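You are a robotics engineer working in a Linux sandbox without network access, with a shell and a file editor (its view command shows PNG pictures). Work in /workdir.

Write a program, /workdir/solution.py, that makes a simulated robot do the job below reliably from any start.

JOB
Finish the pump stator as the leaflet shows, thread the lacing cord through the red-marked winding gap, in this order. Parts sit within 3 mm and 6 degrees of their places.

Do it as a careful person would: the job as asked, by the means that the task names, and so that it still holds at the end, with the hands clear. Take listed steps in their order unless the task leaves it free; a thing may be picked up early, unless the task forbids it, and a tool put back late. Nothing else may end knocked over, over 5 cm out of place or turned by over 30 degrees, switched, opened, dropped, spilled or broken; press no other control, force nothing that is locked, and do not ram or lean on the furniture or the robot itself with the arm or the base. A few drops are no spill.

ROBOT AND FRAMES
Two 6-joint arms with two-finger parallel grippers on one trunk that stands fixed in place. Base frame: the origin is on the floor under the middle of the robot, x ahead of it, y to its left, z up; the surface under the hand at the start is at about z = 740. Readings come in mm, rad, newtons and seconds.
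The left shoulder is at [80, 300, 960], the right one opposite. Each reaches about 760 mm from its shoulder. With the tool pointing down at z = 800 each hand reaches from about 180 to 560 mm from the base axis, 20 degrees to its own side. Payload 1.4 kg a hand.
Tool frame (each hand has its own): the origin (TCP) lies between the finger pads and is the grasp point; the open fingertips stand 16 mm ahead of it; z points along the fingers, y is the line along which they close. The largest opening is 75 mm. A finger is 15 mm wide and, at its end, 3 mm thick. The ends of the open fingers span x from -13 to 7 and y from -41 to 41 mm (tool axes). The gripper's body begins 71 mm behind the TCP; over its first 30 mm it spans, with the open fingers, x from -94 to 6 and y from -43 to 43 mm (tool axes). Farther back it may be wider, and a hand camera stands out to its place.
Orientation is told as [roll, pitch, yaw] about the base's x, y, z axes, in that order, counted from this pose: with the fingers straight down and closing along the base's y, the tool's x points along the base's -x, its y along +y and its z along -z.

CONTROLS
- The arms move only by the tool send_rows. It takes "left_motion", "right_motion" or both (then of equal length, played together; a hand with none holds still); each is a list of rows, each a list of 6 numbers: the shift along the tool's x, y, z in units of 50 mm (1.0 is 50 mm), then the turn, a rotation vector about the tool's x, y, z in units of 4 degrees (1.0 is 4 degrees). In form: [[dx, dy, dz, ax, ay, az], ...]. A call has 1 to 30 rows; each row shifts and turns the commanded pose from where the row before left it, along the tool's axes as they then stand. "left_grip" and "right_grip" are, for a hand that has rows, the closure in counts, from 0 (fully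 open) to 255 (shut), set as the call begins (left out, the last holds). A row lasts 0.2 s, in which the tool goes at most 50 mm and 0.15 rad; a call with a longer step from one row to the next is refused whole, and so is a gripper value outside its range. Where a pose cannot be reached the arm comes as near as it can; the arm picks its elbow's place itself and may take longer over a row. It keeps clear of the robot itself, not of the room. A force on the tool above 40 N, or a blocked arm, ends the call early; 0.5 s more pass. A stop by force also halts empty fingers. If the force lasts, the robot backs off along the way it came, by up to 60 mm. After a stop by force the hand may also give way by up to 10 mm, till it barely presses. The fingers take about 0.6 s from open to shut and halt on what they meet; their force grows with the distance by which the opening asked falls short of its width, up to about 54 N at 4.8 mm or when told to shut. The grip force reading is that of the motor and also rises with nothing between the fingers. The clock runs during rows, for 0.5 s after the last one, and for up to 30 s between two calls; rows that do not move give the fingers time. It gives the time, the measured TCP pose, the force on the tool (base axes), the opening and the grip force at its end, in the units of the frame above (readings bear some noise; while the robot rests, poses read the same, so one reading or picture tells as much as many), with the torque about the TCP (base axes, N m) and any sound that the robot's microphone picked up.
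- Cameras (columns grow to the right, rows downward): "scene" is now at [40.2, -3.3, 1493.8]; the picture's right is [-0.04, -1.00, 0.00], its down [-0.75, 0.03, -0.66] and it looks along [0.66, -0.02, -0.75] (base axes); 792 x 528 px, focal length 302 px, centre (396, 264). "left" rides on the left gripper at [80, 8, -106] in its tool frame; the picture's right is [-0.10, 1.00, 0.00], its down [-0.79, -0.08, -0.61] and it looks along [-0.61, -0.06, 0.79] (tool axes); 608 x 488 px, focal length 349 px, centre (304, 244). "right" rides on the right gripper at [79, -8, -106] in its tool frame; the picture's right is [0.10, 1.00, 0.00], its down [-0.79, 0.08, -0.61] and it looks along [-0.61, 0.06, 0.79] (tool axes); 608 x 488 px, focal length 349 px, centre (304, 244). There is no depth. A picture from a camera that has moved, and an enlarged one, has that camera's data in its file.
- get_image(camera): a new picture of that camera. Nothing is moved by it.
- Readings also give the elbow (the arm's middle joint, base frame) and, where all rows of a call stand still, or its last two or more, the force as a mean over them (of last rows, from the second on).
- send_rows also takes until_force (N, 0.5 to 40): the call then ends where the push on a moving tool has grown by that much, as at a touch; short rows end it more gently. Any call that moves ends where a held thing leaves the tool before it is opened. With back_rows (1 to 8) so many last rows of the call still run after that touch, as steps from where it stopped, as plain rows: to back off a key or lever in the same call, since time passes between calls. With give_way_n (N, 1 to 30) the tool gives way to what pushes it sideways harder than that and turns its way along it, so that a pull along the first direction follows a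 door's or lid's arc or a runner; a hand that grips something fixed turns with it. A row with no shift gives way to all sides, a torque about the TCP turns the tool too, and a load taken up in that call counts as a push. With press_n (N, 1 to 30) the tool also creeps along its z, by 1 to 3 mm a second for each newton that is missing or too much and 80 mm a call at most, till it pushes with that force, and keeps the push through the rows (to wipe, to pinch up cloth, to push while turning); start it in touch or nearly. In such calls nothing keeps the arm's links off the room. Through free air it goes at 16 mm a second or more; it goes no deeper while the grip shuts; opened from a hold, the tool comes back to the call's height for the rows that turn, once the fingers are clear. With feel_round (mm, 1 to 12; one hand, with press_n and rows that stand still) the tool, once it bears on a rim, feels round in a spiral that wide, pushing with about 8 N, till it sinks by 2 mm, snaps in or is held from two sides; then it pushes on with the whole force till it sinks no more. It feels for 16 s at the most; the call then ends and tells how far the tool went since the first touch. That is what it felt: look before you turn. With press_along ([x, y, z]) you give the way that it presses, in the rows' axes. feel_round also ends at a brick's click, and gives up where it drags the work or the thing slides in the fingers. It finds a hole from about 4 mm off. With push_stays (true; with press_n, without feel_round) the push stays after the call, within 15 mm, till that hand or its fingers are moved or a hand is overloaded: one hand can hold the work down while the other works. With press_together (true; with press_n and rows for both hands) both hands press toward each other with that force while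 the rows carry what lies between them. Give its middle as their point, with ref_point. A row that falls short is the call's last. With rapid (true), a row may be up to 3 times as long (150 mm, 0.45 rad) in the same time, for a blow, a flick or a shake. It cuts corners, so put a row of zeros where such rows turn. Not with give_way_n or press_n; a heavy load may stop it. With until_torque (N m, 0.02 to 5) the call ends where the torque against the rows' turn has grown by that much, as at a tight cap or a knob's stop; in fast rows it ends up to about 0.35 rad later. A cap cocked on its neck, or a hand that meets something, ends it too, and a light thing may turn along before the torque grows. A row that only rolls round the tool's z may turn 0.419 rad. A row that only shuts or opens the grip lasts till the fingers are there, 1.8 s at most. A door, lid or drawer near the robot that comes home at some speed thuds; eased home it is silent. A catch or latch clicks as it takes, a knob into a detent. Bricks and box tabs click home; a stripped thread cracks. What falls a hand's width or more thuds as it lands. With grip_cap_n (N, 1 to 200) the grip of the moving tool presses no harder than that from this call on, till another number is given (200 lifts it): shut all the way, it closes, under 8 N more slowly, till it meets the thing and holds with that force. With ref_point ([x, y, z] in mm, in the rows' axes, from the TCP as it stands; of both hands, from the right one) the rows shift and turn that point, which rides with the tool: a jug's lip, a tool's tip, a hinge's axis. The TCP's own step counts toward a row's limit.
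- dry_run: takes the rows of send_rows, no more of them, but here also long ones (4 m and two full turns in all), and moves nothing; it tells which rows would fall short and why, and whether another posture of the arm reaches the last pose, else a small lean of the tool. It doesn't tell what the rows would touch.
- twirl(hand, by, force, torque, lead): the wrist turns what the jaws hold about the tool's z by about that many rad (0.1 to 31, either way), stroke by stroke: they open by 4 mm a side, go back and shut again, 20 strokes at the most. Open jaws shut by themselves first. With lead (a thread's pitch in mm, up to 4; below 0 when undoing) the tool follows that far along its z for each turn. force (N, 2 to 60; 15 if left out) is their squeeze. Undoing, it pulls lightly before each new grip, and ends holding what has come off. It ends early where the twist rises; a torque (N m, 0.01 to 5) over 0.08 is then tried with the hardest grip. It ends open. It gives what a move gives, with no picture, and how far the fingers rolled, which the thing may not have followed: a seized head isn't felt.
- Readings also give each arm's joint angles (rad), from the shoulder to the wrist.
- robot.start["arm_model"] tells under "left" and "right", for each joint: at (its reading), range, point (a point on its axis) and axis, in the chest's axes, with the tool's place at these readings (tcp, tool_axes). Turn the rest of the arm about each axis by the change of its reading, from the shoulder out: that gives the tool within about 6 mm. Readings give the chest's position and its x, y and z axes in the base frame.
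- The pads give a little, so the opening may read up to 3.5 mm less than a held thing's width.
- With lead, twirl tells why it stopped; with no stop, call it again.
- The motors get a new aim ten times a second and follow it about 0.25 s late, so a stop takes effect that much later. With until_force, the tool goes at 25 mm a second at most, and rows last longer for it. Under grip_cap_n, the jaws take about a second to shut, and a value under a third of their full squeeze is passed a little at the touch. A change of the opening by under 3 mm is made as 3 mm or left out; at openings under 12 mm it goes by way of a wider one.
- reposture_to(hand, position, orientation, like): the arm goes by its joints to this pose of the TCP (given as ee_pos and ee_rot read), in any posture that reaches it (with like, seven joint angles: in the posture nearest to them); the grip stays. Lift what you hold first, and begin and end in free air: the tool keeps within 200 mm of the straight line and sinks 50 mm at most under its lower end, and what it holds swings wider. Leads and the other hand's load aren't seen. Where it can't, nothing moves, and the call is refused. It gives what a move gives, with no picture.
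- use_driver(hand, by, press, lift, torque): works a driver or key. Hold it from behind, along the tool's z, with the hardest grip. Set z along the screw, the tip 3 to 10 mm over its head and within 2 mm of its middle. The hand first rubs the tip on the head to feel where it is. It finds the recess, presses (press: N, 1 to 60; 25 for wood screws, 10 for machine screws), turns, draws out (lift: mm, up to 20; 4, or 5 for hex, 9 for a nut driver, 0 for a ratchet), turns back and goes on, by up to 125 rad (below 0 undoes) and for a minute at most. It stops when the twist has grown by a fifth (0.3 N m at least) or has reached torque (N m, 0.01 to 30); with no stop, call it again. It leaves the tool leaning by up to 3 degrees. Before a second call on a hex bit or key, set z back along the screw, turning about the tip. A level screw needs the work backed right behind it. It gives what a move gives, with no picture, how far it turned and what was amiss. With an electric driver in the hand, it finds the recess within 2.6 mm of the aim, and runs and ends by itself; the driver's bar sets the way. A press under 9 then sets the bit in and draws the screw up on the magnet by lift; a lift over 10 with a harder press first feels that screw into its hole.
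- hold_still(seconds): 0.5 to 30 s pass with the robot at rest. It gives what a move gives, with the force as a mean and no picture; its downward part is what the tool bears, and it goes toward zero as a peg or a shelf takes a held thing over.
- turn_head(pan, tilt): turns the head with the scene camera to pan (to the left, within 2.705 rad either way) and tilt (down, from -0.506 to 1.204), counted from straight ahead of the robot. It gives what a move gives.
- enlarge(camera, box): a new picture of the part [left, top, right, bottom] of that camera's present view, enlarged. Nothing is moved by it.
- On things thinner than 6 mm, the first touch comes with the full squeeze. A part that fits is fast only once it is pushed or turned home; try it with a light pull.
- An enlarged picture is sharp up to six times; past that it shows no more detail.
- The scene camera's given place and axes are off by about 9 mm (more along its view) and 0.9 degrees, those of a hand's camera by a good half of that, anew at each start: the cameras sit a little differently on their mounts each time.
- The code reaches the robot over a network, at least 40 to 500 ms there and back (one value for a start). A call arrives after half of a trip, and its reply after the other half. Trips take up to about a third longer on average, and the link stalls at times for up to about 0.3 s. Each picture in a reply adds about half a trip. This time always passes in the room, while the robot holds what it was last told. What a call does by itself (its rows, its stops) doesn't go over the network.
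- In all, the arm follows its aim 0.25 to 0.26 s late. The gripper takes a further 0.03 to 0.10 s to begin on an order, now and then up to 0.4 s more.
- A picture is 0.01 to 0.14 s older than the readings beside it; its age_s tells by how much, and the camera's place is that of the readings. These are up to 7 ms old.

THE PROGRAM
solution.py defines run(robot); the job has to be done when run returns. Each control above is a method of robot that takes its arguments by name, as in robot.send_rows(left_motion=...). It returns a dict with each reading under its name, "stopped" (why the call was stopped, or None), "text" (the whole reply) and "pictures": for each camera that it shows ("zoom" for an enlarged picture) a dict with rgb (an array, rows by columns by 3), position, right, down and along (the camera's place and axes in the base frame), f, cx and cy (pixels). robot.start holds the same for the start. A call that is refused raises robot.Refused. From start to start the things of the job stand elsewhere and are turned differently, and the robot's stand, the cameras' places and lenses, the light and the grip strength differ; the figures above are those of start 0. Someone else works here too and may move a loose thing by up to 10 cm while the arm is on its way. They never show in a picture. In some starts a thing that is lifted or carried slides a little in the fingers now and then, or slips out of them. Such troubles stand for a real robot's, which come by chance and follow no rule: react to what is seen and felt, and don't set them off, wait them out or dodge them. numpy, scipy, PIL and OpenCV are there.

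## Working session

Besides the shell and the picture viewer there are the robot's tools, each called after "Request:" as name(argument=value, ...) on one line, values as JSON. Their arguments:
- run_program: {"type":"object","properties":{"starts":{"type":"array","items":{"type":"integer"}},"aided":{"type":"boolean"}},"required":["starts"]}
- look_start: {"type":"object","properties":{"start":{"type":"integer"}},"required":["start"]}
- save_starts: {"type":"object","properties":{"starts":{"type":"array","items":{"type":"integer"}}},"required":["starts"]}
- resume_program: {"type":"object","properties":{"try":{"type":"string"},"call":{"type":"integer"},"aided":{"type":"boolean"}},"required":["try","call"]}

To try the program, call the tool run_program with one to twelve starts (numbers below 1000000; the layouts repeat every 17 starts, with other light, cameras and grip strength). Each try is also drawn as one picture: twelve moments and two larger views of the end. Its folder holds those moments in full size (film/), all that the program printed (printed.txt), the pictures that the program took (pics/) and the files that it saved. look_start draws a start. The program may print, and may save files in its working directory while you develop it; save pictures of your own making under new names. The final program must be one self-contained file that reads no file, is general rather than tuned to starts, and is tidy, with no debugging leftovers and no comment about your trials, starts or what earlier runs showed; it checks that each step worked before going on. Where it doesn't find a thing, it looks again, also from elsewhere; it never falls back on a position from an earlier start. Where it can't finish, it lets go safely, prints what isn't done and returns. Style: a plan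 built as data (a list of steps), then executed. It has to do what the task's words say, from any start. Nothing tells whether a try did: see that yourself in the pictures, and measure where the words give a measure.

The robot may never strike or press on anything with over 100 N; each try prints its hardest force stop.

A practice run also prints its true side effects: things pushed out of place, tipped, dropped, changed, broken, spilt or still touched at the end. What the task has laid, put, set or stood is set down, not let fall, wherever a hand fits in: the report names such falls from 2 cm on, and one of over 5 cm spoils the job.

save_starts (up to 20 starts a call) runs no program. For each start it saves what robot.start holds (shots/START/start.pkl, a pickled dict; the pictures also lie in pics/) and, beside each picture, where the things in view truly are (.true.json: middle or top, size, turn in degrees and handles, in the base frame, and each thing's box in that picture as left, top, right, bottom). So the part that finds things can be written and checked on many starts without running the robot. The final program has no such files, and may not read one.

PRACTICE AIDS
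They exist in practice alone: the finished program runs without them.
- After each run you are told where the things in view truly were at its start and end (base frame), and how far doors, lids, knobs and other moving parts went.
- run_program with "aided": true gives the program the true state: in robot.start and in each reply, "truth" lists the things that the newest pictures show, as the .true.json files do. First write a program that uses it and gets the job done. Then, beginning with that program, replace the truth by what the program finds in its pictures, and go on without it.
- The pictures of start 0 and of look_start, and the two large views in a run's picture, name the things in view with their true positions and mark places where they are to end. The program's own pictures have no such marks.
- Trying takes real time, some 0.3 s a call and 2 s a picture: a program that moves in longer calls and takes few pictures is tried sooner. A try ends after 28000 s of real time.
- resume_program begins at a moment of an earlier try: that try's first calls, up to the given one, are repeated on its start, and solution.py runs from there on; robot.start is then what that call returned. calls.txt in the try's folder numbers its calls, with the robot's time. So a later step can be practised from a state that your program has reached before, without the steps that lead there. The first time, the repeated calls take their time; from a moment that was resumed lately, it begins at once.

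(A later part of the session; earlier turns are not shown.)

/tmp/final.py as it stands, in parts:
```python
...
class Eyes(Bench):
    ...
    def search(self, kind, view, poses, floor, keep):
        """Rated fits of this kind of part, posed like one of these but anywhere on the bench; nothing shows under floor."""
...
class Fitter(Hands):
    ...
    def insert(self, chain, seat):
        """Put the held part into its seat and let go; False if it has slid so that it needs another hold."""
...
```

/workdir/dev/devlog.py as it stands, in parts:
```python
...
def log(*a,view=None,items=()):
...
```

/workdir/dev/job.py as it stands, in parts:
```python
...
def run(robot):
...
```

View /tmp/s.png

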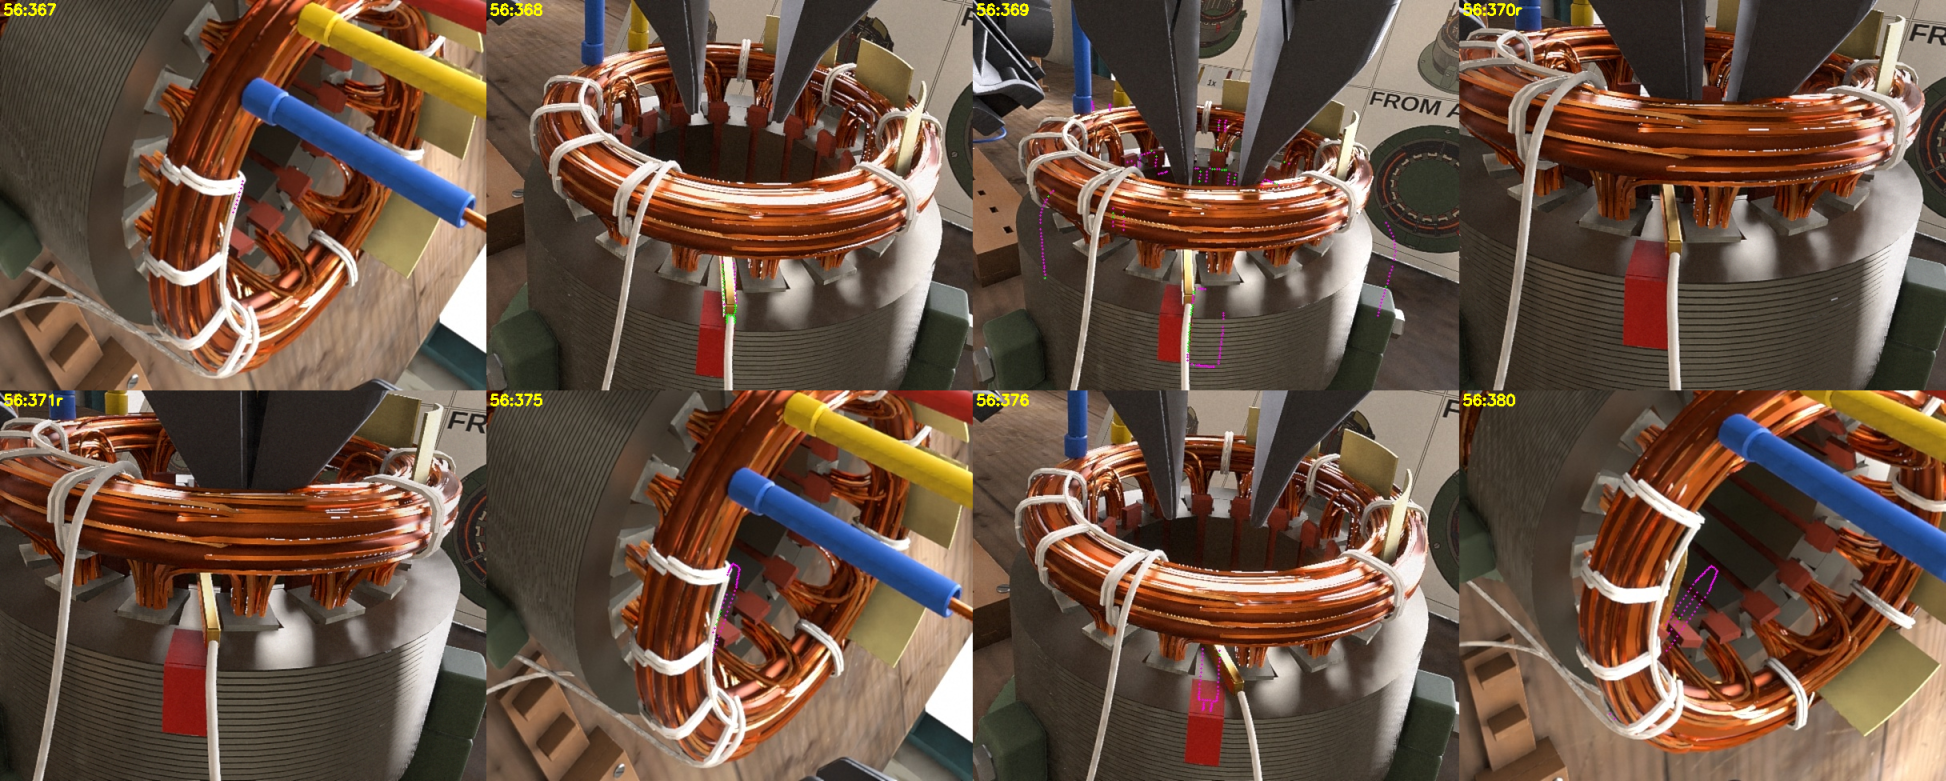

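```bash
cd /workdir/dev; sed -n 1,200p devlog.py | grep -n "def " ; cat > /tmp/a.py <<'EOF'
import glob,re
for f in sorted(glob.glob('/workdir/runs/0[23][0789]_*/log.txt')):
    n=0;bad=[]
    for l in open(f):
        m=re.search(r' c(\d+) t\d+ stator (\w+) ([\d.]+) (\d+) \[(.*?)\] \[ov(\d+)',l)
        if m:
            n+=1; s,c=float(m[3]),int(m[4])
            import numpy as np
            if c<20 or s<np.interp(c,(20,60,120),(0.8,0.5,0.4)): bad.append(f'{m[6]}:{s}/{c}')
    print(f.split('/')[-2][4:],n,len(bad),' '.join(bad[:8]))
EOF
./py /tmp/a.py | cut -c1-160; sed -n '/^def locate/,/^def /p;/^def best_fit/,/^def /p' vision.py
```

```text
6:def fmt(a):
10:def overlay(view,items):
19:def log(*a,view=None,items=()):
32:    def __init__(s,robot):
35:    def __getattr__(s,name):
36:        def call(**k):
47:def checkpoint(b,tag=''):
58:def restore(robot,run,call,cls=None):
72:def load(run,k):
80:def log_truth(name):
start0 12 0 
start124 157 7 23:0.48/31 63:0.48/42 78:0.68/34 103:0.45/17 118:0.46/41 210:0.68/13 237:0.73/22
start126 187 6 53:0.46/37 68:0.45/15 83:0.49/31 102:0.52/24 288:1.0/5 293:0.0/0
start128 194 7 25:0.55/35 65:0.38/30 95:0.54/41 112:0.37/34 243:0.0/0 291:0.0/0 344:0.7/30
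start129 182 3 61:0.52/46 83:0.77/23 231:0.83/15
start130 167 8 78:0.0/0 80:0.57/4 95:0.0/0 108:0.46/22 110:0.86/6 222:1.0/5 349:0.52/42 353:0.56/49
start131 173 5 67:0.41/33 116:0.55/24 238:0.0/0 265:0.0/0 392:0.25/61
start132 166 7 48:0.4/40 80:0.58/7 95:0.1/1 110:0.12/2 130:0.47/69 408:1.0/9 439:1.0/19
start133 310 29 29:0.5/28 46:0.67/8 48:0.63/27 50:0.62/29 52:0.43/32 54:0.0/0 69:0.57/33 84:0.41/39
start134 182 10 4:0.29/199 26:0.53/30 51:0.37/35 81:0.61/30 96:0.59/32 115:0.37/22 215:0.0/0 276:0.36/5
start135 188 5 38:0.42/53 68:0.53/26 85:0.59/24 100:0.42/23 221:0.0/0
start126 15 0 
start136 195 7 52:0.49/43 75:0.41/33 120:0.53/41 275:0.0/0 307:0.0/0 364:0.74/14 368:0.64/29
start137 151 7 23:0.15/4 68:0.63/36 85:0.35/16 100:0.37/38 205:0.0/0 209:0.65/34 241:0.0/0
start138 171 8 38:0.55/39 57:0.49/49 59:0.37/16 74:0.71/30 95:0.66/27 110:0.4/34 215:1.0/5 268:1.0/5
start139 46 10 40:0.67/6 42:0.46/25 44:0.46/45 46:0.3/7 48:0.0/0 50:0.6/3 53:0.6/3 66:0.49/51
start142 194 8 80:0.57/23 97:0.68/25 108:0.4/110 112:0.23/9 251:1.0/4 284:0.7/21 328:0.0/0 356:0.67/18
start143 158 2 209:1.0/7 237:0.0/0
start146 169 6 86:0.56/36 103:0.55/44 120:0.47/44 229:1.0/6 269:0.92/11 343:0.59/45
start147 169 6 68:0.4/10 85:0.33/11 108:0.4/22 110:0.27/8 215:0.86/6 247:1.0/10
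start151 168 4 41:0.38/30 126:0.48/36 235:0.0/0 263:0.0/0
start152 170 6 55:0.53/42 70:0.67/31 85:0.44/21 100:0.37/24 274:1.0/7 306:1.0/10
start154 167 5 72:0.51/48 87:0.52/35 104:0.39/37 206:0.5/2 246:1.0/4
start156 191 15 40:0.5/23 44:0.69/31 46:0.14/3 48:0.61/14 50:0.0/0 52:0.0/0 54:0.45/25 69:0.34/20
def best_fit(shape, views, guesses, stray, prior, doubt, keep=3):
    """Slide the guesses over the first view by up to stray mm, and refine the best of them."""
    view = views[0]
    reach = float(np.clip(stray * view.f / np.linalg.norm(prior[:3, 3] - view.T[:3, 3]), 6, 150))
    blur = max(1.5, reach / 26)
    slid = sorted((slide(shape, view, guess, reach, blur) for guess in guesses), key=lambda s: -s[0])
    reaches = (5 * blur, 3.5 * blur, 2.5 * blur, 4, 2.5, 2)
    fits = [refine(shape, views, guess, doubt, reaches, prior) for _, guess in slid[:keep]]
    return max(fits, key=lambda fit: fit.merit, default=Fit(prior))


def locate(shape, views, T, doubt, tries=1, keep=3):
def locate(shape, views, T, doubt, tries=1, keep=3):
    """Find the shape near pose T, from so many guesses."""
    covariance = np.diag(doubt ** 2) if doubt.ndim == 1 else doubt
    sight = unit(T[:3, 3] - views[0].T[:3, 3])
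    chance = np.random.default_rng(len(views) + tries)
    guesses = [T]
    for depth in np.linspace(-2, 2, tries - 1) * np.sqrt(sight @ covariance[:3, :3] @ sight):
        guesses.append(nudged(T, np.r_[sight * depth, chance.multivariate_normal(np.zeros(6), covariance)[3:]]))
    return best_fit(shape, views, guesses, 2.5 * np.sqrt(np.diag(covariance)[:3].max()), T, doubt, keep)


def slopes_of(view, cue):
```

```bash
cd /workdir/dev; sed -n 56,80p devlog.py; cat > /tmp/a.py <<'EOF'
import sys,glob,re; sys.path.insert(0,'/workdir/dev')
import devlog; devlog.STATE['offline']=True
from job import *
for f in sorted(glob.glob('/workdir/runs/0[23][0489]_*/log.txt'))+sorted(glob.glob('/workdir/runs/025_*/log.txt')):
    L=open(f).read().split('\n'); run=f.split('/')[-2]
    for i,l in enumerate(L):
        if 'CHECKPOINT' in l and 'pushed' in l:
            for m in L[i:i+10]:
                if ' stator ' in m: print(run[4:],m[16:90]); break
EOF
./py /tmp/a.py
```

```text
    log('CHECKPOINT',STATE['calls'],tag)
builtins.checkpoint=checkpoint
def restore(robot,run,call,cls=None):
    b=pickle.load(open(f'/workdir/runs/{run}/cp/{call}.pkl','rb')); STATE['calls']=call
    if cls: b.__class__=cls
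    for h in [b]+b.arms: h.robot=robot
    for a in b.arms:
        if not hasattr(a,'untrimmed'): a.untrimmed=None
        if not hasattr(a,'expected'): a.expected=a.in_hand
    if isinstance(b.racks,list):
        import shapes; r=b.racks; b.racks={shapes.Sleeve:r[:3],shapes.Separator:r[3:6]+r[12:],shapes.Wedge:r[6:12]}
    for p in b.parts: p.__dict__={**type(p)(p.T).__dict__,**p.__dict__}
    for st in getattr(b,'steps',[]):
        for a in st.arguments:
            if type(a).__name__=='Gap': a.__dict__.update(type(a)().__dict__)
    return b
def load(run,k):
    d=pickle.load(open(f'/workdir/runs/{run}/ov/{k:03d}.pkl','rb'))
    rgb=cv2.imdecode(d['png'],1); T=d['T']
    v=vision.View(dict(rgb=rgb,f=d['f'],cx=d['centre'][0]+.5,cy=d['centre'][1]+.5,right=T[:3,0],down=T[:3,1],along=T[:3,2],position=T[:3,3]))
    v.items=d['items']; return v

LAY=[(600,50),(550,50),(550,0),(600,0),(550,100),(500,150),(550,-50),(600,-50)]
SOF={0:0,1:1,4:1,5:1,9:1,13:1,15:1,2:2,3:3,8:3,14:3,6:4,12:4,7:5,16:5,10:6,11:7}
def log_truth(name):
start0 stator right 0.69 104 [ 0.09 -0.13 -0.19 -0.07 -0.08 -0.08] [ov6]
start0 stator right 0.75 160 [-0.86 -1.51 -1.88 -0.48  0.09  0.12] [ov12]
start0 stator right 0.77 134 [ 1.   -0.66  0.6  -0.22 -0.25  0.01] [ov18]
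start0 stator right 0.78 165 [-0.1  -1.04 -2.05 -0.08  0.14 -0.13] [ov24]
start41 1 stator right 0.83 158 [ 0.41 -1.34  1.72  0.03 -0.04 -0.11] [ov871]
start42  stator right 0.74 155 [ 1.93  4.64  0.19  0.01 -0.08  0.31] [ov641]
start45  stator right 0.73 206 [ 0.49  0.01  0.4  -0.05  0.05 -0.08] [ov604]
start124  stator right 0.75 130 [ 0.2  -1.19 -0.52  0.05  0.21 -0.03] [ov338]
start124  stator right 0.70 201 [-1.64  2.43  0.36  0.04 -0.01  0.28] [ov346]
start128  stator right 0.64 176 [-0.87  1.91  0.27 -0.04  0.02  0.01] [ov414]
start129  stator right 0.68 214 [-1.08  2.04  0.44 -0.01  0.01  0.17] [ov392]
start130  stator right 0.71 213 [ 0.51  0.47  0.45  0.01  0.01 -0.04] [ov374]
start131  stator right 0.25 61 [ 0.43 -3.54  0.86 -0.05  0.   -0.02] [ov392]
start132  stator right 0.66 194 [-1.71  2.34  0.06 -0.08  0.04  0.21] [ov540]
start133 2 stator right 0.69 153 [ 0.28  0.99  0.43 -0.07  0.08  0.05] [ov879]
start134  stator right 0.67 182 [-0.21  1.81  1.36  0.13 -0.03  0.55] [ov389]
start135  stator right 0.75 170 [ 0.38 -0.18  0.12 -0.01  0.05  0.03] [ov424]
start126  stator right 0.77 151 [ 1.55 -1.86  1.8   0.01 -0.08 -0.29] [ov25]
start136  stator right 0.72 146 [ 2.86 -0.72  1.28 -0.01 -0.09 -0.05] [ov435]
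start137  stator right 0.65 187 [-0.35  0.39 -0.24  0.02 -0.01  0.05] [ov336]
start138  stator right 0.67 202 [-0.54  1.8   0.25  0.02 -0.01  0.16] [ov369]
start142  stator right 0.73 169 [ 0.11  0.38  0.14  0.06 -0.   -0.05] [ov425]
start143  stator right 0.78 153 [ 0.58 -1.18  1.9   0.06 -0.06 -0.22] [ov358]
start146  stator right 0.64 202 [-0.36  0.29  0.11 -0.01  0.03 -0.07] [ov370]
start147  stator right 0.72 218 [ 0.51  0.6   0.2  -0.05 -0.01 -0.05] [ov368]
start151  stator right 0.71 179 [-1.14  1.45  0.08 -0.03  0.01  0.05] [ov363]
start152  stator right 0.80 163 [ 0.22 -0.01  0.4  -0.04  0.04  0.05] [ov427]
start154  stator right 0.62 174 [-0.24  0.88  0.44 -0.05  0.    0.02] [ov366]
start156  stator right 0.22 45 [ 0.45 -0.01  0.18  0.   -0.01  0.08] [ov369]
start51  stator right 0.80 138 [ 2.85  1.45  1.71 -0.02 -0.04  0.03] [ov465]
start52 8 stator right 0.67 185 [-0.08 -0.3  -0.09 -0.03 -0.04 -0.14] [ov617]
start54 2 stator right 0.71 113 [ 1.64 -1.65 -1.43  0.17  0.14  0.02] [ov517]
start54 0 stator right 0.75 114 [ 0.59 -0.93 -1.01  0.3   0.2   0.13] [ov525]
start54 5 stator right 0.83 152 [-3.21  3.09  0.98  0.05  0.01  0.23] [ov533]
start55  stator right 0.68 198 [-0.    0.27  0.71 -0.03  0.02 -0.05] [ov484]
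start57 9 stator right 0.77 175 [-1.02  1.87  0.09  0.19 -0.18  0.07] [ov793]
start58  stator right 0.81 156 [ 0.47 -0.79  2.32 -0.02 -0.1  -0.1 ] [ov353]
start67  stator left 0.81 127 [ 0.23 -0.65  0.91 -0.18  0.22 -0.  ] [ov351]
start67  stator left 0.70 213 [ 0.29  0.69 -0.21  0.02  0.    0.05] [ov357]
```

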